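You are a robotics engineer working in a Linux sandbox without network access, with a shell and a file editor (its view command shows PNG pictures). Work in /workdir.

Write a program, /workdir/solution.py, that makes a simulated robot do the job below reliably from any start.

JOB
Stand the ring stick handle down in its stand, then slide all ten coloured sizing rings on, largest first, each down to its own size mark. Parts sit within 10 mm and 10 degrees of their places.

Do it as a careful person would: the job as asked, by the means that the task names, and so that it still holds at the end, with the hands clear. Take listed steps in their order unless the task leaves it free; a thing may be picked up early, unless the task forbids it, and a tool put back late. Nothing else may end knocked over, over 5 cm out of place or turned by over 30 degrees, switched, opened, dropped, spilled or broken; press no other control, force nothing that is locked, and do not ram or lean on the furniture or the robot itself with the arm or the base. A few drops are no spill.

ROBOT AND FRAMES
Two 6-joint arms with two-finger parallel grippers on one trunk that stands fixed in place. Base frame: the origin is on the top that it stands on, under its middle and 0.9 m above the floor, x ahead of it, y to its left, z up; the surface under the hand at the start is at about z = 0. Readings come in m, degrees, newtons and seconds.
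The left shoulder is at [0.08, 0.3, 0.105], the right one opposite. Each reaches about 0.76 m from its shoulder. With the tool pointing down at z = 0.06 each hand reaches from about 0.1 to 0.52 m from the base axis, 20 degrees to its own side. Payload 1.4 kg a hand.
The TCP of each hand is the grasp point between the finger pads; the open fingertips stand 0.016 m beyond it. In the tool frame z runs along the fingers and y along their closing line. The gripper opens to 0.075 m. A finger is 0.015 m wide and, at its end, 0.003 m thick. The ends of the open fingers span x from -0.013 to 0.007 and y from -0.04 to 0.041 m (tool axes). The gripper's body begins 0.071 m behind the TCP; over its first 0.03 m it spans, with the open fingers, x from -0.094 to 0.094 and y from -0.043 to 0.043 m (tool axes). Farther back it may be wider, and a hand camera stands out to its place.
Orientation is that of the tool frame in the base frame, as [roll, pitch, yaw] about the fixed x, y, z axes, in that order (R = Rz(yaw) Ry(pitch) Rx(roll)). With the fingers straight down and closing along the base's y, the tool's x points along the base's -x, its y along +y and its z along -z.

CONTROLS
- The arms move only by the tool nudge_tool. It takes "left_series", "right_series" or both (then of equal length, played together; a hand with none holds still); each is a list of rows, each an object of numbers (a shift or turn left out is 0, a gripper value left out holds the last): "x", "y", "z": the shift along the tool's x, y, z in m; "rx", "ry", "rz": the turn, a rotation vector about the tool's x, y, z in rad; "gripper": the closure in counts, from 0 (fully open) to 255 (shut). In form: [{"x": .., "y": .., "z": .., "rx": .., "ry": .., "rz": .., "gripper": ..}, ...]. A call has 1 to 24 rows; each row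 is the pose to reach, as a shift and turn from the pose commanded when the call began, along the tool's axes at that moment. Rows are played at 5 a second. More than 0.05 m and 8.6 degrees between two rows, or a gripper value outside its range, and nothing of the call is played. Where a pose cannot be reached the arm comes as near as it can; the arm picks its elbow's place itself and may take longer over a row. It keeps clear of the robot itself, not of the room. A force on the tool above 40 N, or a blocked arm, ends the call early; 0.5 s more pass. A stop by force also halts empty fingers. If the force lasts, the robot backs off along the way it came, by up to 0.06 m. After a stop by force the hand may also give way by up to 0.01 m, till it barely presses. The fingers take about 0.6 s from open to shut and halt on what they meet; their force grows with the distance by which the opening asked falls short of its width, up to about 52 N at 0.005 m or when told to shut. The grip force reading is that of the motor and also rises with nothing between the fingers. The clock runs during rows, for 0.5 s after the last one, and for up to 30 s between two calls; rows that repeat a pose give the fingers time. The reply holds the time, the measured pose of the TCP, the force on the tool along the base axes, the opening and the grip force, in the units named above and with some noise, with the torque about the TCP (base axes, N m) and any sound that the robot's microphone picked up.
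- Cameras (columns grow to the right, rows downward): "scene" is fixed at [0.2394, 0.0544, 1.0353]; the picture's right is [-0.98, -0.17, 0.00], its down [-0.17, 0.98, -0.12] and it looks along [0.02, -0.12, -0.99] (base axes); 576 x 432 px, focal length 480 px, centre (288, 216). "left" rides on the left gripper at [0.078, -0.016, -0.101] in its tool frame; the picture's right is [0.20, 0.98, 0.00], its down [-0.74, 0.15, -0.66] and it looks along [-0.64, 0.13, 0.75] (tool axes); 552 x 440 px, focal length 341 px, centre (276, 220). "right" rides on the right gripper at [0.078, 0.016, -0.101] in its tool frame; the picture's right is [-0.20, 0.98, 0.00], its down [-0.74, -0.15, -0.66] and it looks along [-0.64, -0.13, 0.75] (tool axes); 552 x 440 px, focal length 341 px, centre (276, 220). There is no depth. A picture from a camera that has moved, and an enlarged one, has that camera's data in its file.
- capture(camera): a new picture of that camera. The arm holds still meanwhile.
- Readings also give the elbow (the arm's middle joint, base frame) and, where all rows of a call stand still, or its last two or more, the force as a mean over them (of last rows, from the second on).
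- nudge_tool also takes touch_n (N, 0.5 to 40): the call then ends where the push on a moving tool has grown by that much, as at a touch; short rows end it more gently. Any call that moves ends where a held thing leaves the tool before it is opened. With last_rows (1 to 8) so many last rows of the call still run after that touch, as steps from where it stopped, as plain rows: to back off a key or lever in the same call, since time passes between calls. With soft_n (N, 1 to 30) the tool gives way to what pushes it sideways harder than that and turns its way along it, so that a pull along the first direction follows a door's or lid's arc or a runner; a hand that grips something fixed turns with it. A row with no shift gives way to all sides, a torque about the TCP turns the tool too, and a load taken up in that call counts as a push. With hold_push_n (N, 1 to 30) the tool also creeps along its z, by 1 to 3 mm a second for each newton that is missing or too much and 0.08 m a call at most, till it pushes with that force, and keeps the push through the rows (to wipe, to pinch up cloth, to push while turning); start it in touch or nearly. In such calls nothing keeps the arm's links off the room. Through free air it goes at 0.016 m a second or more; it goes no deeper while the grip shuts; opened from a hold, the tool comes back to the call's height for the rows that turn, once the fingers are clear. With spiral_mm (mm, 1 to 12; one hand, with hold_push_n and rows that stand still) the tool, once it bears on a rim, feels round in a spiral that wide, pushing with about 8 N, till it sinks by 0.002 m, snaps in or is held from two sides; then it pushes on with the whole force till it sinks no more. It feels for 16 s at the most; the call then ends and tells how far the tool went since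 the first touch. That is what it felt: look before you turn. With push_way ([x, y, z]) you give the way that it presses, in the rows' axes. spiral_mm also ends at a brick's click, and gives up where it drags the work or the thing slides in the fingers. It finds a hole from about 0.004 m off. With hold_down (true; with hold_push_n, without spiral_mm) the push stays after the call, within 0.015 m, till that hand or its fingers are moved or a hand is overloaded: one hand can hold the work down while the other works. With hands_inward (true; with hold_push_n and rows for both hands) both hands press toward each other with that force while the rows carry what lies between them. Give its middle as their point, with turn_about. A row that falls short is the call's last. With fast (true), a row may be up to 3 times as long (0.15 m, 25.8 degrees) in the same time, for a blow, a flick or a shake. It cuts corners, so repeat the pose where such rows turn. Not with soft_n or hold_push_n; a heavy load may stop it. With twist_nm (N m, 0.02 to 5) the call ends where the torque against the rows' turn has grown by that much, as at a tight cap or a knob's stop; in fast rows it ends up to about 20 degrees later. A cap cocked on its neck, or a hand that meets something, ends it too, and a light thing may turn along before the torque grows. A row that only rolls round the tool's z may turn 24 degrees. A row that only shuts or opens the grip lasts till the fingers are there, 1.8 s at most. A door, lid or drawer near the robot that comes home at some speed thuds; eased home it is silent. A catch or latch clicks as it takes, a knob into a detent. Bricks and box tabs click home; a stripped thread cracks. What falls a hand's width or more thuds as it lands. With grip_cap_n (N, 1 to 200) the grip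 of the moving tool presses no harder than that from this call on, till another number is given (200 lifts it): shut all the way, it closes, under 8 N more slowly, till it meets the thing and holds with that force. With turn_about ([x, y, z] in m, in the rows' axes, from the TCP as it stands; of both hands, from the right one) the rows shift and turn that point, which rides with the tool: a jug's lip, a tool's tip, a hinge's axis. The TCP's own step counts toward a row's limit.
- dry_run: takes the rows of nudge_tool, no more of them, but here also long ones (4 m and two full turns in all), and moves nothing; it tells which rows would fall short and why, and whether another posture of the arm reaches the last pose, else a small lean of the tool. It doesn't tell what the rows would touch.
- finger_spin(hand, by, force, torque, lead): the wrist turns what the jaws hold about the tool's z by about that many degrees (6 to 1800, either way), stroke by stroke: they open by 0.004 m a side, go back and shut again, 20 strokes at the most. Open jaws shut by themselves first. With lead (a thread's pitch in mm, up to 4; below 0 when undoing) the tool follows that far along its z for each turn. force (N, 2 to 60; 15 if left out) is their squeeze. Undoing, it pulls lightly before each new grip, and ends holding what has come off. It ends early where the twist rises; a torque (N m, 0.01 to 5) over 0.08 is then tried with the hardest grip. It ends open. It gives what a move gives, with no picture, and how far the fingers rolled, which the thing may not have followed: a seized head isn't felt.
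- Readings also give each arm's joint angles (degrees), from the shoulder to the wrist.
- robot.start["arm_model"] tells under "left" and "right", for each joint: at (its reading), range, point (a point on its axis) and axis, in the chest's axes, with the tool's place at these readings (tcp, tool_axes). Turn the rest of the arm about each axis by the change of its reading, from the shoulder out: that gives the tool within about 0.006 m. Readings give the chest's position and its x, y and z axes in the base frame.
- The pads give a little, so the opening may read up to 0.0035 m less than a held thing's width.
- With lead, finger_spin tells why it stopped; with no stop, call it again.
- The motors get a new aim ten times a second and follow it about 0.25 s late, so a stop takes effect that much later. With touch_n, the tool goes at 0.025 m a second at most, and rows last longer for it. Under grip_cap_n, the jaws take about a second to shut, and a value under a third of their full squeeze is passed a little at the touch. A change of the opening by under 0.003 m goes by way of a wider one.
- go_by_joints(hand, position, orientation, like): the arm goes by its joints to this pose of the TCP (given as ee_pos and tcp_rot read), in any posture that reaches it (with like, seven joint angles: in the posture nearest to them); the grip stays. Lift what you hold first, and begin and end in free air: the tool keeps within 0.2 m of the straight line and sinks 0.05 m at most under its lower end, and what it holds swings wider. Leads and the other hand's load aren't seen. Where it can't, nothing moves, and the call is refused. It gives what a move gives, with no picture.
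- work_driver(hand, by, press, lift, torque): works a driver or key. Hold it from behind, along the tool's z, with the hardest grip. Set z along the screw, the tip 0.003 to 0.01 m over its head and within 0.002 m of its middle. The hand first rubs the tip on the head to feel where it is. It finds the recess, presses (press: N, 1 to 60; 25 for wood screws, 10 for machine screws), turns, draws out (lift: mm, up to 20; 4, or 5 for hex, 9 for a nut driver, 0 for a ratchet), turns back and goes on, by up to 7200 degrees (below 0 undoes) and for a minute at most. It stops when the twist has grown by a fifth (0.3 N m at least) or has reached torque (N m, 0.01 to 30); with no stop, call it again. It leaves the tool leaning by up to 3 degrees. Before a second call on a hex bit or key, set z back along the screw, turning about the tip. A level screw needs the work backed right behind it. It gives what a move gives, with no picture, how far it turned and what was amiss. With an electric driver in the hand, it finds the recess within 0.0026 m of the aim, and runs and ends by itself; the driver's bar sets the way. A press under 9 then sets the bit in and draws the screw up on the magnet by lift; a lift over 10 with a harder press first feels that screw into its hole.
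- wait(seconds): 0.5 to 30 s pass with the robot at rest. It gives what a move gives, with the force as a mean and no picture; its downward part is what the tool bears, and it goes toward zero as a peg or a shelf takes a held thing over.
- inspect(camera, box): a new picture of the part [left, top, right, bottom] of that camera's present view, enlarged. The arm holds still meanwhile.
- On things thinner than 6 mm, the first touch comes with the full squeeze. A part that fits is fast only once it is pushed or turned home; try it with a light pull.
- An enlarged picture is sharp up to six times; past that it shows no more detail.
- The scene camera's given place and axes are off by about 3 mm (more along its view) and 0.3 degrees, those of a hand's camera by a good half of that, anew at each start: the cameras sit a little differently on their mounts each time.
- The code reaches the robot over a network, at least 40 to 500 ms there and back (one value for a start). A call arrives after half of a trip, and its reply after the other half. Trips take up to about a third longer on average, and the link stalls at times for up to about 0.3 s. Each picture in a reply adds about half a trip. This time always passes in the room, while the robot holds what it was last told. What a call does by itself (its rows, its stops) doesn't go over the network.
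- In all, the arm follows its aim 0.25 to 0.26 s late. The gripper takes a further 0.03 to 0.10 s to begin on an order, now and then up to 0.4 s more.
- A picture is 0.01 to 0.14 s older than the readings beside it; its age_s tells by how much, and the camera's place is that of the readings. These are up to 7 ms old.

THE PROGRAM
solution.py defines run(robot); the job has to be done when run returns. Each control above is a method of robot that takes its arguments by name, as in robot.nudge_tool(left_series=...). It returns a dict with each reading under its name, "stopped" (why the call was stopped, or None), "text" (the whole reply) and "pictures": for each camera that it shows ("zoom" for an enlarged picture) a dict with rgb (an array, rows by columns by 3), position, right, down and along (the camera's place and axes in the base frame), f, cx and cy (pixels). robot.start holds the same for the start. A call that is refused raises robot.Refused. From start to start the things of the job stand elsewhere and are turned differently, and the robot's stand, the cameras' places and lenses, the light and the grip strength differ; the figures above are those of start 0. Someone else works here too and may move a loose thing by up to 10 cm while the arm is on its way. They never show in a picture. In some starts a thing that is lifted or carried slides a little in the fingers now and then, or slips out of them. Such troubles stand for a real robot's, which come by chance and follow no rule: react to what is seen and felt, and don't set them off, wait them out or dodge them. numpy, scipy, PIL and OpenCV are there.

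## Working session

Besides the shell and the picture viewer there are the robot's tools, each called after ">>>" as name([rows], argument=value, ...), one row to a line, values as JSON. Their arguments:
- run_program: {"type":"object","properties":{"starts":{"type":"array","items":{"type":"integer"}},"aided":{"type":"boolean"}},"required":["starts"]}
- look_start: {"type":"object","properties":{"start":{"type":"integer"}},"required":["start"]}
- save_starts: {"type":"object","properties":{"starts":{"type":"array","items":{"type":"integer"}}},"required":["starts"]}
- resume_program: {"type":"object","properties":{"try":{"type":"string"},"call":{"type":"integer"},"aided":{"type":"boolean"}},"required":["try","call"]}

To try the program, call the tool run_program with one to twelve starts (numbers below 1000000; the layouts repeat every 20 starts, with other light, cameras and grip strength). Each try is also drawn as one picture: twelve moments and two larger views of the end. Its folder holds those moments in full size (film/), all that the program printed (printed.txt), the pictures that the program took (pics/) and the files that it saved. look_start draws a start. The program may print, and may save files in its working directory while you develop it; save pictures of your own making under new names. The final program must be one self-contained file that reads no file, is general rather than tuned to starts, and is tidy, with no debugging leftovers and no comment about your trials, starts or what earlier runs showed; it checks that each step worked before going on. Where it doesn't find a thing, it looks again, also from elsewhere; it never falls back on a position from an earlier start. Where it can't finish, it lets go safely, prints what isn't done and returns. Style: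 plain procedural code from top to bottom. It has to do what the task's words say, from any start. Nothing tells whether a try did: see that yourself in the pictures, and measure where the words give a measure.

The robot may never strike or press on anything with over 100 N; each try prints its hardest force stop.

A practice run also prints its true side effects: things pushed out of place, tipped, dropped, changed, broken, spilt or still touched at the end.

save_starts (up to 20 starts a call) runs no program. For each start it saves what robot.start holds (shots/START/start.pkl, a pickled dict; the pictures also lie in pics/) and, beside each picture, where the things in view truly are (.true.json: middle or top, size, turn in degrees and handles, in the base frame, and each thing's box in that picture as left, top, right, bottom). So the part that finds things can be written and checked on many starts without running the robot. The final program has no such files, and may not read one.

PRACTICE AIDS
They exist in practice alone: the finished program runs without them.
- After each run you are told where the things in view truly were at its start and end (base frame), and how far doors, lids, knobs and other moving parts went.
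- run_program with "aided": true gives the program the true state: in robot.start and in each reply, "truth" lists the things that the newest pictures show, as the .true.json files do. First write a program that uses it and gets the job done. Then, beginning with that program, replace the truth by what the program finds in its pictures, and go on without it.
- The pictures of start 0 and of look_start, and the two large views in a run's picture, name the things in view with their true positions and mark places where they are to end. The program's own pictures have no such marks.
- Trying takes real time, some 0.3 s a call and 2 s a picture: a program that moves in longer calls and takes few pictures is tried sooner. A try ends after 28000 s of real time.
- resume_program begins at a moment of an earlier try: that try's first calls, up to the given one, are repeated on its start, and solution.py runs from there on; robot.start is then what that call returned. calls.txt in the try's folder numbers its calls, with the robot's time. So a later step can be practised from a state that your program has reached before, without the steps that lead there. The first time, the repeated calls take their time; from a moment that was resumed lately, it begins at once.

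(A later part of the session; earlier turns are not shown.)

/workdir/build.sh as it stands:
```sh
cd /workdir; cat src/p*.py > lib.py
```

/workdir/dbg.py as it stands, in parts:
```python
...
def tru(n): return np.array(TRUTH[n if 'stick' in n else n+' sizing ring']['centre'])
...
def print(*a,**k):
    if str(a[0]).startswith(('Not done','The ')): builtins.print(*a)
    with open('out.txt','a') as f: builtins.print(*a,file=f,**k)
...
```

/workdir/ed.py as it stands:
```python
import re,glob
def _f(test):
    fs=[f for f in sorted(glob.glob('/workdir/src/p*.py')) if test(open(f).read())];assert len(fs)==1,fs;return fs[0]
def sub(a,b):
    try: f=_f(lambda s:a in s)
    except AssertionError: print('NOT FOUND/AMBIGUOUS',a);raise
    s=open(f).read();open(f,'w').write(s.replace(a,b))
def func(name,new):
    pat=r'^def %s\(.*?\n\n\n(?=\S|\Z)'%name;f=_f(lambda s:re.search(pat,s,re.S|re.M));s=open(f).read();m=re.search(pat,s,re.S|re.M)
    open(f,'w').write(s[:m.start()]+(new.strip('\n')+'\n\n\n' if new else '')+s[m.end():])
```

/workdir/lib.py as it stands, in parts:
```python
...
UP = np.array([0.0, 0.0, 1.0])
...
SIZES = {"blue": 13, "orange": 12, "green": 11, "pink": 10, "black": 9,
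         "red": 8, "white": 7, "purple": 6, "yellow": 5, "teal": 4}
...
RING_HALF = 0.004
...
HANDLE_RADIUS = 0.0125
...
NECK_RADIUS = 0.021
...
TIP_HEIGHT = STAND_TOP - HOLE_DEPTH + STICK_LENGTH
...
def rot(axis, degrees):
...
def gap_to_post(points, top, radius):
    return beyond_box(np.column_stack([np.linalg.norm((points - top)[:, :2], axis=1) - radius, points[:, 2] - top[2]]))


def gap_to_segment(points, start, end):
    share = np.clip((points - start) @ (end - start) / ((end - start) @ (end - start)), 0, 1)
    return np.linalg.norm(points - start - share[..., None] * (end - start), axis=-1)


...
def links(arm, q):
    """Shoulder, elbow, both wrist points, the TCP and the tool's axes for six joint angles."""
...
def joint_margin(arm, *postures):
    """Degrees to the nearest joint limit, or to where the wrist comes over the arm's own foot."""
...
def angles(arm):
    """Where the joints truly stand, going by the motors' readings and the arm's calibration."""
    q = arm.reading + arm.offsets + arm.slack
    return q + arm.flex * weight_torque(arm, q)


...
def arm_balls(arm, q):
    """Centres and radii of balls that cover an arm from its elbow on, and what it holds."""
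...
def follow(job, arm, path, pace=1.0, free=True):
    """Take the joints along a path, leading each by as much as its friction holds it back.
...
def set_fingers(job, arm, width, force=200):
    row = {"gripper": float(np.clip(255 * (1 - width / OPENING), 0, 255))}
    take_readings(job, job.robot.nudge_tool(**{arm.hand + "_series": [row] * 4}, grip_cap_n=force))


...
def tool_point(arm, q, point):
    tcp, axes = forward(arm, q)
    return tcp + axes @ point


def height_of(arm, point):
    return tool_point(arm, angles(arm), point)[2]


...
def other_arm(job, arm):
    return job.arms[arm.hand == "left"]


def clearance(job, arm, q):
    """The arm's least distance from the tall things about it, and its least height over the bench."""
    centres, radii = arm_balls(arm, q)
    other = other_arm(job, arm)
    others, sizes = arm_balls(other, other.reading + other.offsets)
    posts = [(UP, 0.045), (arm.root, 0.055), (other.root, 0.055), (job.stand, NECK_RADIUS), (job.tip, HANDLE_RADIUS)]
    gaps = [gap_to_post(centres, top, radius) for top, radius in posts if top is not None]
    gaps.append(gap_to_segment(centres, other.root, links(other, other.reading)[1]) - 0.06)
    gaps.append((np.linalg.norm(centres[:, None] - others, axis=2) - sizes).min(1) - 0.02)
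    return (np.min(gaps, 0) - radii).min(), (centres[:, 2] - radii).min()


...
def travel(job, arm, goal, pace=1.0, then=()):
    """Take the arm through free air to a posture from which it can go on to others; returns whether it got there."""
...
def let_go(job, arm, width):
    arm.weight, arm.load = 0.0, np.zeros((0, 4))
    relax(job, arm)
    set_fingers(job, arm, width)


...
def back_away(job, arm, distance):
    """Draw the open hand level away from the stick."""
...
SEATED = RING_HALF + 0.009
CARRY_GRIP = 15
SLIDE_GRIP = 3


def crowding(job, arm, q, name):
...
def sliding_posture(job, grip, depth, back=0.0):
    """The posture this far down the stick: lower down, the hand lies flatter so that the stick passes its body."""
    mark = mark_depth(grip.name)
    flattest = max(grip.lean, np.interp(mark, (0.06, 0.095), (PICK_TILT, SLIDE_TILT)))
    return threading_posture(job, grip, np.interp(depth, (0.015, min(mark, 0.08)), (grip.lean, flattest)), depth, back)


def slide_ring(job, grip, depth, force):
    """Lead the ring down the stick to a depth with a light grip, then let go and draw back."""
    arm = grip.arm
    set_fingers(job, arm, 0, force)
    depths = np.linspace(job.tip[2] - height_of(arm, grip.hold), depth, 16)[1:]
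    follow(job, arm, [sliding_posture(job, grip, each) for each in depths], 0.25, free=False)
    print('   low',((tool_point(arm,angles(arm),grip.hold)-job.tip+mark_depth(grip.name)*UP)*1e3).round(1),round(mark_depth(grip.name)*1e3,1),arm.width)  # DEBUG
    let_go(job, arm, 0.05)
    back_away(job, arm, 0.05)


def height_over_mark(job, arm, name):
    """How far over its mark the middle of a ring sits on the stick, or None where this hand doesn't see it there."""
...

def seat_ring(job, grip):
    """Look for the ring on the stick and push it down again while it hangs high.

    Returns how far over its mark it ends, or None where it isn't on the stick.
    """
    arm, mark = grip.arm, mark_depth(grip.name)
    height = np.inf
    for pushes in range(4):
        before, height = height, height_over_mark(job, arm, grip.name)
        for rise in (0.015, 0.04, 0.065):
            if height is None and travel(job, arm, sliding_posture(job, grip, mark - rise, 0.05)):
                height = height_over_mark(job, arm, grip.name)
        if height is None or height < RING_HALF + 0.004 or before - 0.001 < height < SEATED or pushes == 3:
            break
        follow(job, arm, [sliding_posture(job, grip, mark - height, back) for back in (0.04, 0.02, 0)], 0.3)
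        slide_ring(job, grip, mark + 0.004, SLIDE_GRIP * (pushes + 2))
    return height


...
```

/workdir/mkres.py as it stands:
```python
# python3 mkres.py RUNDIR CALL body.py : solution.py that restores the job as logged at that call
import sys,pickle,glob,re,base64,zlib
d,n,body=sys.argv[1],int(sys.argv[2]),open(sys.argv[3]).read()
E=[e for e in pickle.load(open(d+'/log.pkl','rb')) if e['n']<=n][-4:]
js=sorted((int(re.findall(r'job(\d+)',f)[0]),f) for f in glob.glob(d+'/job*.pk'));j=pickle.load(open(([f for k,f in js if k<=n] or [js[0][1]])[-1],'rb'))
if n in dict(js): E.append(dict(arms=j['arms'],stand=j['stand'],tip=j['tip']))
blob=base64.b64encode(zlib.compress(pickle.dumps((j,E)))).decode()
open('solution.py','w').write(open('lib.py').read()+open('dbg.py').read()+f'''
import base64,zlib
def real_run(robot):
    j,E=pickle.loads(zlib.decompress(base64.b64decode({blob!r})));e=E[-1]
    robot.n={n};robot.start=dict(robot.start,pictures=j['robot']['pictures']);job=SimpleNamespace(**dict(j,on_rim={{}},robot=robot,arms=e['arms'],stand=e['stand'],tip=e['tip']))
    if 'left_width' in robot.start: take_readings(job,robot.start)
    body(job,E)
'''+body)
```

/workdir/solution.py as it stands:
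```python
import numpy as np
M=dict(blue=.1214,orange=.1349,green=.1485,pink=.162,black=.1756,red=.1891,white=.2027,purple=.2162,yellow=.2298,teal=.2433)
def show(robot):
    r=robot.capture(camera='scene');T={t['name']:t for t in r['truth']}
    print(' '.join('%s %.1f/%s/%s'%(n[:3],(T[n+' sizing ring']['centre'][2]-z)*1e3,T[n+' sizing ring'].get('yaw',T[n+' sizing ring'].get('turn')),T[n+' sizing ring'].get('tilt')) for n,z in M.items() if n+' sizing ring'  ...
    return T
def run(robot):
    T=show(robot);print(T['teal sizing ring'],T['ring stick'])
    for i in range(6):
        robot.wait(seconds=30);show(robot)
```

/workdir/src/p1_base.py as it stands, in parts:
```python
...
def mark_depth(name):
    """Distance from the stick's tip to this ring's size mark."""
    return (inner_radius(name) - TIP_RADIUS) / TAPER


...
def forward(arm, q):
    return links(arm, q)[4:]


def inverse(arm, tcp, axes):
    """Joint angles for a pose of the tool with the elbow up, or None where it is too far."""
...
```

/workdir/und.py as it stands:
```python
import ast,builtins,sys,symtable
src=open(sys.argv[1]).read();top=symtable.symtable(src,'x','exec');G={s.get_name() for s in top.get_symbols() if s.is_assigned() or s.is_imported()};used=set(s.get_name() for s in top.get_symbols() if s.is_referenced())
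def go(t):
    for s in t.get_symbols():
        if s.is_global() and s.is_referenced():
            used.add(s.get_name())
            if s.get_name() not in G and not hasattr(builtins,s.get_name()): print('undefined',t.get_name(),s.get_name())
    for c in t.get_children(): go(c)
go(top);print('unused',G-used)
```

```bash
cd /workdir && for d in runs/041_*; do echo $d $(grep END $d/out.txt) $(ls $d | grep job | sed 's/[a-z.]//g' | sort -n | tail -1); grep seat $d/out.txt | awk '{printf "%s ", $3}'; echo; grep seat $d/out.txt | sed 's/.*\] \[//' | awk '{printf "%s ", $3}'; echo; done; tail -30 runs/041_start80/out.txt
```

```text
runs/041_start104 END [3, 4, 6, 4, 4, 4, 4, 5, 6, 5] 675
[3.4] [5.8] [7.1] [4.5] [4.4] [4.5] [5.5] [5.1] [8.] [5.4] 
-178.]/2 -161.]/2 -147.]/1 -136.]/0 -122.]/2 -108.]/2 -95.]/2 -81.]/1 -66.]/2 -54.]/2 
runs/041_start80 END [3, 3, 4, 4, 3, 6, 3, 7, 4, 7] 756
[3.1] [4.6] [3.8] [3.9] [3.7] [6.3] [3.8] [7.] [5.2] [9.8] [9.4] 
-177.]/2 -164.]/1 -150.]/2 -136.]/2 -123.]/2 -106.]/2 -95.]/1 -79.]/2 -68.]/0 -52.]/1 -52.]/2 
runs/041_start81 END [4, 4, 4, 5, 3, 3, 4, 7, 5, 5] 666
[5.2] [2.] [1.4] [5.1] [3.2] [0.3] [3.1] [3.3] [4.5] [5.1] 
-175.]/2 -163.]/2 -150.]/1 -135.]/2 -122.]/2 -110.]/1 -95.]/2 -79.]/2 -67.]/2 -54.]/1 
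runs/041_start82 END [4, 3, 4, 4, 4, 4, 4, 4, 4, 7] 640
[1.4] [1.7] [2.2] [1.6] [1.6] [2.1] [1.9] [2.6] [3.3] [5.8] 
-177.]/1 -164.]/1 -150.]/2 -136.]/2 -122.]/1 -109.]/2 -95.]/2 -81.]/2 -68.]/2 -52.]/2 
runs/041_start83 END [4, 6, 7, 4, 3, 4, 6, 4, 7, 8] 657
[4.1] [5.1] [7.7] [3.6] [4.9] [3.4] [7.7] [4.3] [7.7] [7.8] 
-177.]/2 -161.]/0 -147.]/1 -136.]/1 -122.]/1 -109.]/2 -93.]/2 -82.]/2 -65.]/2 -51.]/1 
runs/041_start87 END [3, 3, 4, 4, 3, 4, 7, 4, 4, 8] 678
[3.8] [5.7] [3.9] [1.3] [0.2] [5.9] [8.3] [8.5] [4.6] [4.8] [8.3] [7.9] 
-178.]/1 -163.]/1 -150.]/0 -135.]/1 -123.]/1 -108.]/1 -92.]/0 -92.]/0 -82.]/1 -68.]/1 -51.]/0 -51.]/2 
runs/041_start88 END [4, 3, 3, 4, 3, 6, 3, 4, 5, 5] 683
[6.4] [4.7] [1.4] [3.8] [4.1] [3.9] [3.2] [4.2] [5.6] [4.6] 
-175.]/2 -163.]/2 -150.]/1 -136.]/1 -122.]/1 -107.]/2 -96.]/1 -82.]/1 -67.]/2 -54.]/2 
runs/041_start89 END [3, 3, 4, 3, 5, 4, 3, 5, 4, 8] 647
[3.9] [1.5] [1.8] [0.9] [3.3] [3.7] [4.3] [5.1] [3.3] [7.5] 
-178.]/1 -163.]/2 -150.]/1 -136.]/1 -121.]/1 -109.]/1 -95.]/1 -81.]/2 -68.]/2 -51.]/1 
runs/041_start90 END [4, 4, 3, 4, 4, 4, 3, 7, 4, 7] 690
[2.9] [3.] [1.3] [1.8] [2.] [2.8] [0.] [0.1] [6.] [3.1] [6.] 
-176.]/1 -163.]/2 -150.]/2 -136.]/1 -122.]/1 -109.]/2 -96.]/2 -96.]/2 -79.]/1 -67.]/1 -52.]/2 
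runs/041_start94 END [4, 3, 3, 3, 3, 2, 3, 4, 4, 5] 711
[5.4] [1.8] [1.9] [4.1] [2.4] [1.7] [2.7] [2.9] [3.5] [4.7] 
-177.]/1 -164.]/1 -151.]/0 -136.]/2 -123.]/2 -110.]/1 -96.]/1 -82.]/1 -67.]/2 -54.]/1 
runs/041_start95 END [3, 3, 5, 4, 4, 4, 4, 5, 5, 8] 700
[2.1] [1.4] [2.8] [2.1] [2.8] [2.1] [2.8] [3.1] [5.2] [6.4] 
-177.]/1 -164.]/1 -148.]/1 -136.]/1 -122.]/1 -109.]/2 -95.]/1 -81.]/0 -67.]/2 -51.]/1 
runs/041_start99 END [4, 4, 4, 4, 5, 6, 4, 3, 5, 5] 670
[3.2] [4.4] [2.6] [2.2] [3.9] [5.7] [3.3] [2.3] [4.2] [4.4] 
-177.]/1 -161.]/2 -150.]/2 -136.]/1 -121.]/2 -106.]/1 -95.]/1 -82.]/1 -67.]/1 -54.]/1 
== teal 714 left 45 0 [ 61.  26. 102.   4.  89.   0.] 45 [ 0. -0. -0.]
   hover 0 0.82 [2.9 0.2 0.7] 1.0 paint 0.82
      line_up [0.7]
   touch [ 0.1  1.  -1.3]
   width -0.0008
   anchor [-0.07 -0.01 -0.01 -0.   -0.06 -0.01] [-0.09 -0.21 -0.14 -0.04  0.08 -0.03]
   held 0.68 [0.9 0.2 1.2] 0.3 paint 0.82
   sight 732 [0.68 0.87 0.83 0.65] [-4.3 -2.  13.7] true [-4. -2. 13.]/0 tip [7.1 0.3 0. ] discord -1.4
         tap [ 0.   -0.    0.   -0.13 -0.    0.  ] [ 0.    0.    0.   -1.53  0.    0.  ] [-0.12 -0.01 -0.01 -0.01 -0.09 -0.  ]
         tap [ 0.   -0.    0.   -0.13 -0.16  0.  ] [ 0.    0.    0.   -1.93 -1.44  0.  ] [-0.15 -0.01  0.   -0.05 -0.02  0.01]
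         tap [ 0.   -0.    0.   -0.1  -0.39  0.05] [ 0.    0.    0.   -1.97 -2.41  1.23] [ 0.01  0.01 -0.   -0.01 -0.3   0.  ]
         tap [ 0.    0.    0.   -0.08 -0.12  0.  ] [ 0.    0.    0.   -2.25 -1.86  0.  ] [-0.01 -0.02  0.01 -0.08 -0.1  -0.  ]
      line_up [5.7 0.5 0.7 1.4 0.5 0.1]
   held 0.67 [ 0.7 -0.2 -1.1] 0.3 paint 0.82
   sight 739 [0.67 0.86 0.84 0.53] [ 2.  -0.1 15.2] true [ 2.  0. 13.]/1 tip [ 6.5 -0.6 -0.1] discord -5.4
         tap [ 0.    0.    0.   -0.13 -0.32  0.  ] [ 0.    0.    0.   -2.36 -2.4   0.  ] [ 0.16  0.01 -0.02 -0.06 -0.28 -0.  ]
      line_up [1.2 0.3]
   held 0.72 [-0.3  0.3  0.5] 1.4 paint 0.81
   sight 742 [0.72 0.87 0.85 0.53] [ 1.7 -1.3 15.7] true [ 1. -2. 13.]/1 tip [ 6.8 -0.2 -0.4] discord -5.6
      line_up [0.]
   on [-2.1  1.4 -8.3]
   low [ 0.7  0.3 10.1] 58.7 0.0176
   seat 1.47 [9.8] [  0.   0. -52.]/1 2
   low [ 3.7 -2.3  9.6] 58.7 0.0179
   seat 1.43 [9.4] [  0.   0. -52.]/2 2
   anchor [ 0.   0.  -0.  -0.  -0.   0.1] [-0.12 -0.08 -0.2  -0.    0.08 -0.03]
   anchor [ 0.09  0.   -0.   -0.    0.11  0.1 ] [-0.   -0.18 -0.18 -0.02 -0.04  0.09]
tip 0.9 [-0.239  0.143  0.   ]
cpu 91.362882176
END [3, 3, 4, 4, 3, 6, 3, 7, 4, 7]
```

```bash
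cd /workdir && cat > b_wring.py <<'E'
def state(job,tag):
    job.robot.capture(camera='scene')
    builtins.print(tag,' '.join('%s %.1f/%d/%d'%(n[:3],(tru(n)[2]-TIP_HEIGHT+mark_depth(n))*1e3,TRUTH[n+' sizing ring']['yaw'],TRUTH[n+' sizing ring']['tilt']) for n in list(SIZES)[-3:]),TRUTH['ring stick']['yaw'],TRUTH['ring stick']['centre'],TRUTH['ring stick stand']['centre'])
def post(job,grip,depth,aside,back=0):
    arm=grip.arm;q=sliding_posture(job,grip,depth,back);tcp,axes=forward(arm,q);R=rot('z',aside)
    return inverse(arm,job.tip+R@(tcp-job.tip),R@axes)
def body(job,E):
    grip=[e for e in E if 'grip' in e][-1]['grip'];grip.arm=arm=job.arms[grip.arm.hand=='right'];mark=mark_depth(grip.name)
    state(job,'start')
    for force,down,seq in ((3,0.002,(10,)),(3,0.003,(-10,10,0)),(6,0.004,(-12,12))):
        h=height_over_mark(job,arm,grip.name)
        follow(job, arm, [sliding_posture(job, grip, mark - h, back) for back in (0.04, 0.02, 0)], 0.3)
        set_fingers(job,arm,0,force);state(job,'  gripped %.1f'%(h*1e3))
        for a in seq:
            follow(job,arm,[post(job,grip,mark-h+down,a)],0.2,free=False);state(job,'  twist %d'%a)
        let_go(job,arm,0.05);state(job,'  free')
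        back_away(job,arm,0.05)
E
python3 mkres.py runs/041_start83 657 b_wring.py
```

```text
(no output)
```

>>> resume_program(try="041_start83", call=657, aided=true)

```text
start 83: the program ran to its end; ended at 1147 s after 37 calls; force stops 0; side effects: none; picture: runs/044_start83/film.png
truly, at the start (base frame, m): ring stick stand middle [0.296, 0.023, 0.03], turned -167.0 degrees; ring stick middle [0.437, -0.136, 0.01], turned 90.0 degrees; black sizing ring middle [0.424, -0.024, 0.004], turned -4.0 degrees; blue sizing ring middle [0.269, 0.206, 0.004], turned 33.0 degrees; purple sizing ring middle [0.407, 0.054, 0.004], turned -176.0 degrees; green sizing ring middle [0.281, 0.126, 0.004], turned -23.0 degrees; teal sizing ring middle [0.152, 0.066, 0.01], turned -114.0 degrees; white sizing ring middle [0.254, -0.082, 0.004], turned -146.0 degrees; orange sizing ring middle [0.497, -0.022, 0.004], turned -93.0 degrees; yellow sizing ring middle [0.209, -0.062, 0.01], turned 34.0 degrees; red sizing ring middle [0.35, -0.296, 0.004], turned -165.0 degrees; pink sizing ring middle [0.215, -0.387, 0.01], turned -104.0 degrees; brass wire spool middle [0.452, 0.27, 0.011], turned -90.0 degrees; wrapped bead ring middle [0.405, 0.387, 0.004], turned -90.0 degrees; wire tail middle [0.431, 0.378, 0.0], turned -90.0 degrees; brass wire middle [0.525, -0.28, 0.001]
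truly, at the end (base frame, m): ring stick stand middle [0.296, 0.023, 0.03], turned -167.0 degrees; ring stick middle [0.297, 0.023, 0.157], turned -108.0 degrees; black sizing ring middle [0.297, 0.023, 0.179], turned 4.0 degrees; blue sizing ring middle [0.297, 0.023, 0.125], turned 19.0 degrees; purple sizing ring middle [0.297, 0.023, 0.22], turned 169.0 degrees; green sizing ring middle [0.297, 0.023, 0.153], turned -26.0 degrees; teal sizing ring middle [0.297, 0.023, 0.248], turned -129.0 degrees; white sizing ring middle [0.297, 0.023, 0.208], turned -146.0 degrees; orange sizing ring middle [0.297, 0.023, 0.14], turned -84.0 degrees; yellow sizing ring middle [0.297, 0.023, 0.236], turned 36.0 degrees; red sizing ring middle [0.297, 0.023, 0.193], turned -116.0 degrees; pink sizing ring middle [0.297, 0.023, 0.165], turned 4.0 degrees; ring size board middle [0.177, 0.017, 0.003], turned -88.0 degrees; stone bead middle [0.457, 0.028, 0.003], turned -94.0 degrees; wire nippers handle middle [0.505, 0.176, 0.007], turned to 20.0 degrees (shut 20.0, open 0.0); wire nippers middle [0.525, 0.145, 0.007], turned -142.0 degrees
truly, parts that move: chain-nose pliers handle turns from 34 (shut) to 0 (open) degrees: 34 at the start, 34 to 34 on the way, 34 at the end; green ring box lid turns from 0 (shut) to 95 (open) degrees: -0 at the start, -0 to -0 on the way, -0 at the end; wire nippers handle turns from 20 (shut) to 0 (open) degrees: 20 at the start, 20 to 20 on the way, 20 at the end
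start pur 3.8/171/1 yel 7.2/42/2 tea 7.7/-137/1 -106.0 [0.296, 0.023, 0.157] [0.296, 0.023, 0.03]
  gripped 7.8 pur 3.8/171/1 yel 7.2/41/2 tea 7.7/-137/1 -106.0 [0.297, 0.023, 0.157] [0.296, 0.023, 0.03]
  twist 10 pur 3.8/171/1 yel 7.2/41/1 tea 7.7/-128/1 -106.0 [0.296, 0.023, 0.157] [0.296, 0.023, 0.03]
  free pur 3.8/171/1 yel 7.2/41/1 tea 4.7/-129/0 -106.0 [0.296, 0.023, 0.157] [0.296, 0.023, 0.03]
  gripped 5.1 pur 4.8/171/2 yel 7.2/41/1 tea 5.7/-129/1 -106.0 [0.295, 0.024, 0.157] [0.296, 0.023, 0.03]
  twist -10 pur 3.8/162/2 yel 7.2/31/1 tea 5.7/-139/1 -115.0 [0.295, 0.023, 0.157] [0.296, 0.023, 0.03]
  twist 10 pur 3.8/168/1 yel 7.2/37/2 tea 4.7/-132/1 -110.0 [0.296, 0.022, 0.157] [0.296, 0.023, 0.03]
  twist 0 pur 3.8/160/2 yel 7.2/28/1 tea 4.7/-141/1 -118.0 [0.295, 0.023, 0.157] [0.296, 0.023, 0.03]
  free pur 3.8/160/1 yel 6.2/28/1 tea 4.7/-141/1 -118.0 [0.296, 0.023, 0.157] [0.296, 0.023, 0.03]
  gripped 4.7 pur 3.8/160/2 yel 7.2/28/1 tea 5.7/-140/2 -117.0 [0.295, 0.024, 0.157] [0.296, 0.023, 0.03]
  twist -12 pur 3.8/149/2 yel 7.2/17/1 tea 4.7/-152/2 -128.0 [0.296, 0.024, 0.157] [0.296, 0.023, 0.03]
  twist 12 pur 3.8/169/2 yel 7.2/36/2 tea 4.7/-130/1 -109.0 [0.298, 0.024, 0.157] [0.296, 0.023, 0.03]
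  free pur 3.8/169/1 yel 6.2/36/1 tea 4.7/-129/2 -108.0 [0.297, 0.023, 0.157] [0.296, 0.023, 0.03]
```

```bash
cd /workdir && cat > e_tw.py <<'E'
from ed import *
sub('''SLIDE_GRIP = 3
''','''SLIDE_GRIP = 3
TWIST = 14
''')
func('slide_ring','''
def twist_ring(job, arm, q):
    """Turn the hand from a posture about the stick, toward the side that has more room."""
    tcp, axes = forward(arm, q)
    paths = []
    for way in (-1, 1):
        turns = [rot("z", way * degrees) for degrees in np.linspace(0, TWIST, 5)[1:]]
        path = [inverse(arm, job.tip + about @ (tcp - job.tip), about @ axes) for about in turns]
        if joint_margin(arm, *path) > 2:
            paths.append((gap_to_robot(job, arm, path[-1]), path))
    gap, path = max(paths, key=itemgetter(0), default=(0, None))
    print('   twist',[round(p[0],3) for p in paths])  # DEBUG
    if gap > 0.015:
        follow(job, arm, path, 0.2, free=False)


def slide_ring(job, grip, depth, force, twist=False):
    """Lead the ring down the stick to a depth with a light grip, then let go and draw back."""
    arm = grip.arm
    set_fingers(job, arm, 0, force)
    depths = np.linspace(job.tip[2] - height_of(arm, grip.hold), depth, 16)[1:]
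    path = [sliding_posture(job, grip, each) for each in depths]
    if follow(job, arm, path, 0.25, free=False) and twist:
        twist_ring(job, arm, path[-1])
    print('   low',((tool_point(arm,angles(arm),grip.hold)-job.tip+mark_depth(grip.name)*UP)*1e3).round(1),round(mark_depth(grip.name)*1e3,1),arm.width)  # DEBUG
    let_go(job, arm, 0.05)
    back_away(job, arm, 0.05)
''')
func('clearance','''
def gap_to_robot(job, arm, centres, radii):
    """The least distance of some balls on one arm from the camera's mast, the arms' feet and the other arm."""
    other = other_arm(job, arm)
    others, sizes = arm_balls(other, other.reading + other.offsets)
    gaps = [gap_to_post(centres, top, radius) for top, radius in ((UP, 0.045), (arm.root, 0.055), (other.root, 0.055))]
    gaps.append(gap_to_segment(centres, other.root, links(other, other.reading)[1]) - 0.06)
    gaps.append((np.linalg.norm(centres[:, None] - others, axis=2) - sizes).min(1) - 0.02)
    return (np.min(gaps, 0) - radii).min()


def clearance(job, arm, q):
    """The arm's least distance from the tall things about it, and its least height over the bench."""
    centres, radii = arm_balls(arm, q)
    gaps = [(gap_to_post(centres, top, radius) - radii).min()
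            for top, radius in ((job.stand, NECK_RADIUS), (job.tip, HANDLE_RADIUS)) if top is not None]
    return min([gap_to_robot(job, arm, centres, radii), *gaps]), (centres[:, 2] - radii).min()
''')
sub('gap_to_robot(job, arm, path[-1]), path','gap_to_robot(job, arm, *arm_balls(arm, path[-1])), path')
func('seat_ring','''
def seat_ring(job, grip):
    """Look for the ring on the stick and press it home with a small twist, again while it hangs high.

    Returns how far over its mark its middle ends, or None where it isn't on the stick.
    """
    arm, mark = grip.arm, mark_depth(grip.name)
    for pushes, low_enough in enumerate((-np.inf, RING_HALF + 0.002, RING_HALF + 0.004, SEATED, np.inf), 1):
        height = height_over_mark(job, arm, grip.name)
        for rise in (0.015, 0.04, 0.065):
            if height is None and travel(job, arm, sliding_posture(job, grip, mark - rise, 0.05)):
                height = height_over_mark(job, arm, grip.name)
        if height is None or height < low_enough:
            break
        follow(job, arm, [sliding_posture(job, grip, mark - height, back) for back in (0.04, 0.02, 0)], 0.3)
        slide_ring(job, grip, mark + 0.003, SLIDE_GRIP * pushes, twist=True)
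    return height
''')
E
python3 e_tw.py && sh build.sh && python3 und.py lib.py; cat lib.py dbg.py > solution.py; cat > seats.sh <<'E'
for d in "$@"; do echo $d $(grep END $d/out.txt); python3 - $d <<'P'
import sys,re
S={"blue": 13, "orange": 12, "green": 11, "pink": 10, "black": 9,"red": 8, "white": 7, "purple": 6, "yellow": 5, "teal": 4}
o=''
for l in open(sys.argv[1]+'/out.txt'):
    m=re.match(r'== (\w+)',l)
    if m and m[1] in S: n=m[1];o+=' |'+n[:3]
    m=re.match(r'\s+seat \S+ \[(.*?)\] \[(.*?)\]/(\d+)',l)
    if m: o+=' %.0f(%.0f)'%(float(m[2].split()[-1])+((11.63+0.8128*S[n])/2-5.68)/.03,float(m[1]))
print(o)
P
done
E
```

```text
undefined look_round keep
undefined search keep
undefined locate_tip keep
undefined take_stick keep
undefined gap_from_the_side keep
undefined gap_from_the_side TRUTH
undefined sight_handle keep
undefined sight_handle TRUTH
undefined take_ring keep
undefined sight_tip keep
undefined sight_tip rel
undefined height_over_mark keep
undefined height_over_mark rel
undefined run save
unused {'run'}
```

>>> run_program(starts=[112,113,114,115,116,117], aided=true)

```text
start 112: the program ran to its end; ended at 1425 s after 776 calls; force stops 0; side effects: none; picture: runs/045_start112/film.png
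truly, at the start (base frame, m): ring stick stand middle [0.346, -0.037, 0.03], turned -4.0 degrees; ring stick middle [0.487, -0.136, 0.01], turned 90.0 degrees; black sizing ring middle [0.248, -0.083, 0.01], turned 38.0 degrees; blue sizing ring middle [0.341, 0.2, 0.004], turned -40.0 degrees; purple sizing ring middle [0.348, 0.128, 0.004], turned 77.0 degrees; green sizing ring middle [0.352, -0.224, 0.004], turned -141.0 degrees; teal sizing ring middle [0.354, 0.083, 0.004], turned -78.0 degrees; white sizing ring middle [0.415, -0.423, 0.004], turned 114.0 degrees; orange sizing ring middle [0.439, -0.305, 0.004], turned -30.0 degrees; yellow sizing ring middle [0.313, -0.142, 0.004], turned -150.0 degrees; red sizing ring middle [0.226, -0.234, 0.01], turned -20.0 degrees; pink sizing ring middle [0.388, -0.335, 0.004], turned 53.0 degrees; brass wire spool middle [0.502, 0.27, 0.011], turned -90.0 degrees; wrapped bead ring middle [0.455, 0.387, 0.004], turned -90.0 degrees; steel bench block middle [0.33, 0.4, 0.01], turned -82.0 degrees; brass wire middle [0.575, -0.28, 0.001]
truly, at the end (base frame, m): ring stick stand middle [0.346, -0.037, 0.03], turned -4.0 degrees; ring stick middle [0.346, -0.037, 0.157], turned -9.0 degrees; black sizing ring middle [0.346, -0.037, 0.179], turned 74.0 degrees; blue sizing ring middle [0.346, -0.037, 0.125], turned 44.0 degrees; purple sizing ring middle [0.346, -0.037, 0.22], turned 89.0 degrees; green sizing ring middle [0.346, -0.037, 0.152], turned -46.0 degrees; teal sizing ring middle [0.346, -0.037, 0.249], turned -44.0 degrees; white sizing ring middle [0.346, -0.037, 0.207], turned -136.0 degrees; orange sizing ring middle [0.346, -0.037, 0.138], turned 104.0 degrees; yellow sizing ring middle [0.346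, -0.037, 0.234], turned -121.0 degrees; red sizing ring middle [0.346, -0.037, 0.193], turned 14.0 degrees; pink sizing ring middle [0.346, -0.037, 0.166], turned 164.0 degrees; rawhide mallet middle [0.263, 0.591, 0.019], turned 86.0 degrees; ring size board middle [0.214, -0.275, 0.003], turned -81.0 degrees; steel bench block middle [0.33, 0.4, 0.01], turned -82.0 degrees; green ring box lid middle [0.42, 0.54, 0.032], turned to -0.0 degrees (shut 0.0, open 95.0)
truly, parts that move: green ring box lid turns from 0 (shut) to 95 (open) degrees: -0 at the start, -0 to -0 on the way, -0 at the end; wire nippers handle turns from 20 (shut) to 0 (open) degrees: 20 at the start, 20 to 20 on the way, 20 at the end; chain-nose pliers handle turns from 34 (shut) to 0 (open) degrees: 34 at the start, 34 to 34 on the way, 34 at the end

start 113: the program ran to its end; ended at 1337 s after 733 calls; force stops 0; side effects: none; picture: runs/045_start113/film.png
truly, at the start (base frame, m): ring stick stand middle [0.338, 0.146, 0.03], turned -143.0 degrees; ring stick middle [0.437, 0.014, 0.01], turned 90.0 degrees; black sizing ring middle [0.19, 0.41, 0.004], turned -160.0 degrees; blue sizing ring middle [0.322, 0.4, 0.004], turned 52.0 degrees; purple sizing ring middle [0.215, 0.022, 0.007], turned -24.0 degrees; green sizing ring middle [0.368, 0.258, 0.004], turned 84.0 degrees; white sizing ring middle [0.453, -0.057, 0.004], turned 67.0 degrees; orange sizing ring middle [0.315, -0.046, 0.004], turned 142.0 degrees; red sizing ring middle [0.36, -0.066, 0.004], turned -91.0 degrees; pink sizing ring middle [0.203, 0.063, 0.004], turned 162.0 degrees; wire nippers handle middle [0.505, 0.326, 0.007], turned to 20.0 degrees (shut 20.0, open 0.0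); stone bead middle [0.457, 0.178, 0.003], turned -94.0 degrees; wire nippers middle [0.525, 0.295, 0.007], turned -142.0 degrees; brass wire spool middle [0.452, 0.42, 0.011], turned -90.0 degrees; chain-nose pliers handle middle [0.534, -0.301, 0.005], turned to 34.0 degrees (shut 34.0, open 0.0); chain-nose pliers middle [0.535, -0.342, 0.005], turned -170.0 degrees
truly, at the end (base frame, m): ring stick stand middle [0.338, 0.146, 0.03], turned -143.0 degrees; ring stick middle [0.338, 0.147, 0.157], turned 100.0 degrees; black sizing ring middle [0.338, 0.147, 0.18], turned 3.0 degrees; blue sizing ring middle [0.338, 0.147, 0.125], turned -73.0 degrees; purple sizing ring middle [0.338, 0.147, 0.22], turned 3.0 degrees; green sizing ring middle [0.338, 0.147, 0.152], turned -13.0 degrees; teal sizing ring middle [0.338, 0.147, 0.248], turned -120.0 degrees; white sizing ring middle [0.338, 0.147, 0.207], turned 17.0 degrees; orange sizing ring middle [0.338, 0.147, 0.139], turned 77.0 degrees; yellow sizing ring middle [0.338, 0.147, 0.234], turned -43.0 degrees; red sizing ring middle [0.338, 0.147, 0.193], turned -147.0 degrees; pink sizing ring middle [0.338, 0.147, 0.166], turned 123.0 degrees; steel bench block middle [0.28, 0.55, 0.01], turned -82.0 degrees; polishing cloth middle [0.294, -0.706, 0.009], its own corners [[0.23, -0.656, 0.005], [0.227, -0.738, 0.001], [0.375, -0.771, 0.001], [0.338, -0.621, 0.001]], 67% lying open; rawhide mallet middle [0.213, 0.741, 0.019], turned 86.0 degrees; ring size board middle [0.176, 0.215, 0.003], turned -90.0 degrees
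truly, parts that move: wire nippers handle turns from 20 (shut) to 0 (open) degrees: 20 at the start, 20 to 20 on the way, 20 at the end; chain-nose pliers handle turns from 34 (shut) to 0 (open) degrees: 34 at the start, 34 to 34 on the way, 34 at the end; green ring box lid turns from 0 (shut) to 95 (open) degrees: -0 at the start, -0 to -0 on the way, -0 at the end

start 114: the program ran to its end; ended at 1624 s after 801 calls; force stops 0; side effects: none; picture: runs/045_start114/film.png
truly, at the start (base frame, m): ring stick stand middle [0.474, 0.045, 0.03], turned -95.0 degrees; ring stick middle [0.487, -0.036, 0.01], turned 90.0 degrees; black sizing ring middle [0.234, -0.015, 0.004], turned 137.0 degrees; blue sizing ring middle [0.445, 0.187, 0.004], turned 50.0 degrees; purple sizing ring middle [0.36, 0.166, 0.004], turned 97.0 degrees; green sizing ring middle [0.266, -0.114, 0.009], turned 136.0 degrees; teal sizing ring middle [0.346, 0.038, 0.004], turned 59.0 degrees; white sizing ring middle [0.297, 0.013, 0.004], turned -62.0 degrees; orange sizing ring middle [0.444, -0.11, 0.004], turned 170.0 degrees; yellow sizing ring middle [0.398, -0.174, 0.004], turned 147.0 degrees; red sizing ring middle [0.351, -0.088, 0.004], turned 114.0 degrees; pink sizing ring middle [0.232, -0.254, 0.01], turned -32.0 degrees; brass wire spool middle [0.502, 0.37, 0.011], turned -90.0 degrees; wire nippers handle middle [0.555, 0.276, 0.007], turned to 20.0 degrees (shut 20.0, open 0.0); ring size board middle [0.24, -0.216, 0.003], turned -81.0 degrees; wire nippers middle [0.575, 0.245, 0.007], turned -142.0 degrees
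truly, at the end (base frame, m): ring stick stand middle [0.474, 0.045, 0.03], turned -95.0 degrees; ring stick middle [0.474, 0.045, 0.157], turned 36.0 degrees; black sizing ring middle [0.474, 0.045, 0.18], turned 88.0 degrees; blue sizing ring middle [0.474, 0.045, 0.124], turned -92.0 degrees; purple sizing ring middle [0.474, 0.045, 0.221], turned 58.0 degrees; green sizing ring middle [0.474, 0.045, 0.152], turned -2.0 degrees; teal sizing ring middle [0.474, 0.045, 0.248], turned 57.0 degrees; white sizing ring middle [0.474, 0.045, 0.207], turned -92.0 degrees; orange sizing ring middle [0.474, 0.045, 0.138], turned 73.0 degrees; yellow sizing ring middle [0.474, 0.045, 0.234], turned 148.0 degrees; red sizing ring middle [0.474, 0.045, 0.193], turned 73.0 degrees; pink sizing ring middle [0.474, 0.045, 0.165], turned -77.0 degrees; steel bench block middle [0.33, 0.5, 0.01], turned -82.0 degrees; bench brush middle [0.341, -0.612, 0.008], turned 5.0 degrees; ring size board middle [0.24, -0.216, 0.003], turned -81.0 degrees; polishing cloth middle [0.344, -0.756, 0.009], its own corners [[0.28, -0.706, 0.005], [0.277, -0.788, 0.001], [0.425, -0.821, 0.001], [0.388, -0.671, 0.001]], 67% lying open
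truly, parts that move: wire nippers handle turns from 20 (shut) to 0 (open) degrees: 20 at the start, 20 to 20 on the way, 20 at the end; chain-nose pliers handle turns from 34 (shut) to 0 (open) degrees: 34 at the start, 34 to 34 on the way, 34 at the end; green ring box lid turns from 0 (shut) to 95 (open) degrees: -0 at the start, -0 to -0 on the way, -0 at the end

start 115: the program ran to its end; ended at 1395 s after 768 calls; force stops 0; side effects: none; picture: runs/045_start115/film.png
truly, at the start (base frame, m): ring stick stand middle [0.369, 0.139, 0.03], turned -108.0 degrees; ring stick middle [0.437, 0.014, 0.01], turned 90.0 degrees; black sizing ring middle [0.251, 0.241, 0.004], turned 115.0 degrees; blue sizing ring middle [0.245, 0.117, 0.004], turned 63.0 degrees; purple sizing ring middle [0.31, -0.041, 0.004], turned 71.0 degrees; green sizing ring middle [0.41, -0.121, 0.004], turned -176.0 degrees; teal sizing ring middle [0.347, -0.142, 0.004], turned 113.0 degrees; white sizing ring middle [0.315, 0.318, 0.004], turned -167.0 degrees; orange sizing ring middle [0.362, 0.257, 0.004], turned 62.0 degrees; yellow sizing ring middle [0.151, 0.049, 0.004], turned -133.0 degrees; red sizing ring middle [0.249, 0.062, 0.004], turned 14.0 degrees; pink sizing ring middle [0.31, -0.202, 0.004], turned 88.0 degrees; wire nippers handle middle [0.505, 0.326, 0.007], turned to 20.0 degrees (shut 20.0, open 0.0); stone bead middle [0.457, 0.178, 0.003], turned -94.0 degrees; wire nippers middle [0.525, 0.295, 0.007], turned -142.0 degrees; brass wire spool middle [0.452, 0.42, 0.011], turned -90.0 degrees
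truly, at the end (base frame, m): ring stick stand middle [0.369, 0.139, 0.03], turned -108.0 degrees; ring stick middle [0.369, 0.139, 0.157], turned 177.0 degrees; black sizing ring middle [0.369, 0.139, 0.179], turned 50.0 degrees; blue sizing ring middle [0.369, 0.139, 0.125], turned -40.0 degrees; purple sizing ring middle [0.369, 0.139, 0.221], turned 65.0 degrees; green sizing ring middle [0.369, 0.139, 0.152], turned 110.0 degrees; teal sizing ring middle [0.369, 0.139, 0.248], turned 123.0 degrees; white sizing ring middle [0.369, 0.139, 0.207], turned 110.0 degrees; orange sizing ring middle [0.369, 0.139, 0.138], turned -55.0 degrees; yellow sizing ring middle [0.369, 0.139, 0.234], turned -130.0 degrees; red sizing ring middle [0.369, 0.139, 0.193], turned -25.0 degrees; pink sizing ring middle [0.369, 0.139, 0.165], turned 20.0 degrees; polishing cloth middle [0.294, -0.706, 0.009], its own corners [[0.23, -0.656, 0.005], [0.227, -0.738, 0.001], [0.375, -0.771, 0.001], [0.338, -0.621, 0.001]], 67% lying open; ring size board middle [0.176, 0.215, 0.003], turned -90.0 degrees
truly, parts that move: wire nippers handle turns from 20 (shut) to 0 (open) degrees: 20 at the start, 20 to 20 on the way, 20 at the end; chain-nose pliers handle turns from 34 (shut) to 0 (open) degrees: 34 at the start, 34 to 34 on the way, 34 at the end; green ring box lid turns from 0 (shut) to 95 (open) degrees: -0 at the start, -0 to -0 on the way, -0 at the end

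start 116: the program ran to its end; ended at 1717 s after 972 calls; force stops 0; side effects: none; picture: runs/045_start116/film.png
truly, at the start (base frame, m): ring stick stand middle [0.442, 0.045, 0.03], turned -97.0 degrees; ring stick middle [0.487, -0.036, 0.01], turned 90.0 degrees; black sizing ring middle [0.361, 0.184, 0.004], turned -34.0 degrees; blue sizing ring middle [0.303, -0.051, 0.004], turned 11.0 degrees; purple sizing ring middle [0.53, 0.084, 0.004], turned -36.0 degrees; green sizing ring middle [0.327, 0.261, 0.004], turned 111.0 degrees; teal sizing ring middle [0.232, -0.221, 0.01], turned 121.0 degrees; white sizing ring middle [0.356, 0.041, 0.004], turned -156.0 degrees; orange sizing ring middle [0.298, -0.11, 0.004], turned 120.0 degrees; yellow sizing ring middle [0.423, -0.232, 0.004], turned 43.0 degrees; red sizing ring middle [0.351, -0.232, 0.004], turned -20.0 degrees; pink sizing ring middle [0.37, -0.16, 0.004], turned 21.0 degrees; brass wire spool middle [0.502, 0.37, 0.011], turned -90.0 degrees; wire nippers handle middle [0.555, 0.276, 0.007], turned to 20.0 degrees (shut 20.0, open 0.0); wire nippers middle [0.575, 0.245, 0.007], turned -142.0 degrees; wrapped bead ring middle [0.455, 0.487, 0.004], turned -90.0 degrees
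truly, at the end (base frame, m): ring stick stand middle [0.442, 0.045, 0.03], turned -97.0 degrees; ring stick middle [0.442, 0.046, 0.157], turned -173.0 degrees; black sizing ring middle [0.442, 0.046, 0.18], turned -106.0 degrees; blue sizing ring middle [0.442, 0.046, 0.125], turned -61.0 degrees; purple sizing ring middle [0.442, 0.046, 0.221], turned -31.0 degrees; green sizing ring middle [0.442, 0.046, 0.152], turned -1.0 degrees; teal sizing ring middle [0.442, 0.046, 0.248], turned 148.0 degrees; white sizing ring middle [0.442, 0.046, 0.208], turned 179.0 degrees; orange sizing ring middle [0.442, 0.046, 0.139], turned 29.0 degrees; yellow sizing ring middle [0.442, 0.046, 0.234], turned 44.0 degrees; red sizing ring middle [0.442, 0.046, 0.194], turned -31.0 degrees; pink sizing ring middle [0.442, 0.046, 0.167], turned -31.0 degrees; steel bench block middle [0.33, 0.5, 0.01], turned -82.0 degrees; rawhide mallet middle [0.263, 0.691, 0.019], turned 86.0 degrees; bench brush middle [0.341, -0.612, 0.008], turned 5.0 degrees; ring size board middle [0.205, -0.193, 0.003], turned -96.0 degrees
truly, parts that move: wire nippers handle turns from 20 (shut) to 0 (open) degrees: 20 at the start, 20 to 20 on the way, 20 at the end; chain-nose pliers handle turns from 34 (shut) to 0 (open) degrees: 34 at the start, 34 to 34 on the way, 34 at the end; green ring box lid turns from 0 (shut) to 95 (open) degrees: -0 at the start, -0 to -0 on the way, -0 at the end

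start 117: the program ran to its end; ended at 1473 s after 782 calls; force stops 0; side effects: none; picture: runs/045_start117/film.png
truly, at the start (base frame, m): ring stick stand middle [0.423, 0.156, 0.03], turned 67.0 degrees; ring stick middle [0.487, -0.086, 0.01], turned 90.0 degrees; black sizing ring middle [0.304, 0.217, 0.004], turned 159.0 degrees; blue sizing ring middle [0.309, -0.03, 0.004], turned -113.0 degrees; purple sizing ring middle [0.241, -0.156, 0.01], turned -93.0 degrees; green sizing ring middle [0.333, 0.14, 0.004], turned -111.0 degrees; teal sizing ring middle [0.379, 0.057, 0.004], turned 31.0 degrees; white sizing ring middle [0.201, -0.107, 0.01], turned 28.0 degrees; orange sizing ring middle [0.471, -0.201, 0.004], turned -97.0 degrees; yellow sizing ring middle [0.407, -0.144, 0.004], turned -52.0 degrees; red sizing ring middle [0.222, -0.303, 0.01], turned -142.0 degrees; pink sizing ring middle [0.309, -0.266, 0.004], turned -165.0 degrees; brass wire spool middle [0.502, 0.32, 0.011], turned -90.0 degrees; wrapped bead ring middle [0.455, 0.437, 0.004], turned -90.0 degrees; steel bench block middle [0.33, 0.45, 0.01], turned -82.0 degrees; wire nippers handle middle [0.555, 0.226, 0.007], turned to 20.0 degrees (shut 20.0, open 0.0)
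truly, at the end (base frame, m): ring stick stand middle [0.423, 0.156, 0.03], turned 67.0 degrees; ring stick middle [0.423, 0.156, 0.157], turned 66.0 degrees; black sizing ring middle [0.423, 0.156, 0.18], turned 88.0 degrees; blue sizing ring middle [0.423, 0.156, 0.124], turned 163.0 degrees; purple sizing ring middle [0.423, 0.156, 0.222], turned -77.0 degrees; green sizing ring middle [0.423, 0.156, 0.151], turned 163.0 degrees; teal sizing ring middle [0.423, 0.156, 0.25], turned 35.0 degrees; white sizing ring middle [0.423, 0.156, 0.208], turned 28.0 degrees; orange sizing ring middle [0.423, 0.156, 0.138], turned 178.0 degrees; yellow sizing ring middle [0.423, 0.156, 0.234], turned -47.0 degrees; red sizing ring middle [0.423, 0.156, 0.194], turned -167.0 degrees; pink sizing ring middle [0.423, 0.156, 0.166], turned 148.0 degrees; ring size board middle [0.228, -0.216, 0.003], turned -91.0 degrees
truly, parts that move: wire nippers handle turns from 20 (shut) to 0 (open) degrees: 20 at the start, 20 to 20 on the way, 20 at the end; chain-nose pliers handle turns from 34 (shut) to 0 (open) degrees: 34 at the start, 34 to 34 on the way, 34 at the end; green ring box lid turns from 0 (shut) to 95 (open) degrees: -0 at the start, -0 to -0 on the way, -0 at the end
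```

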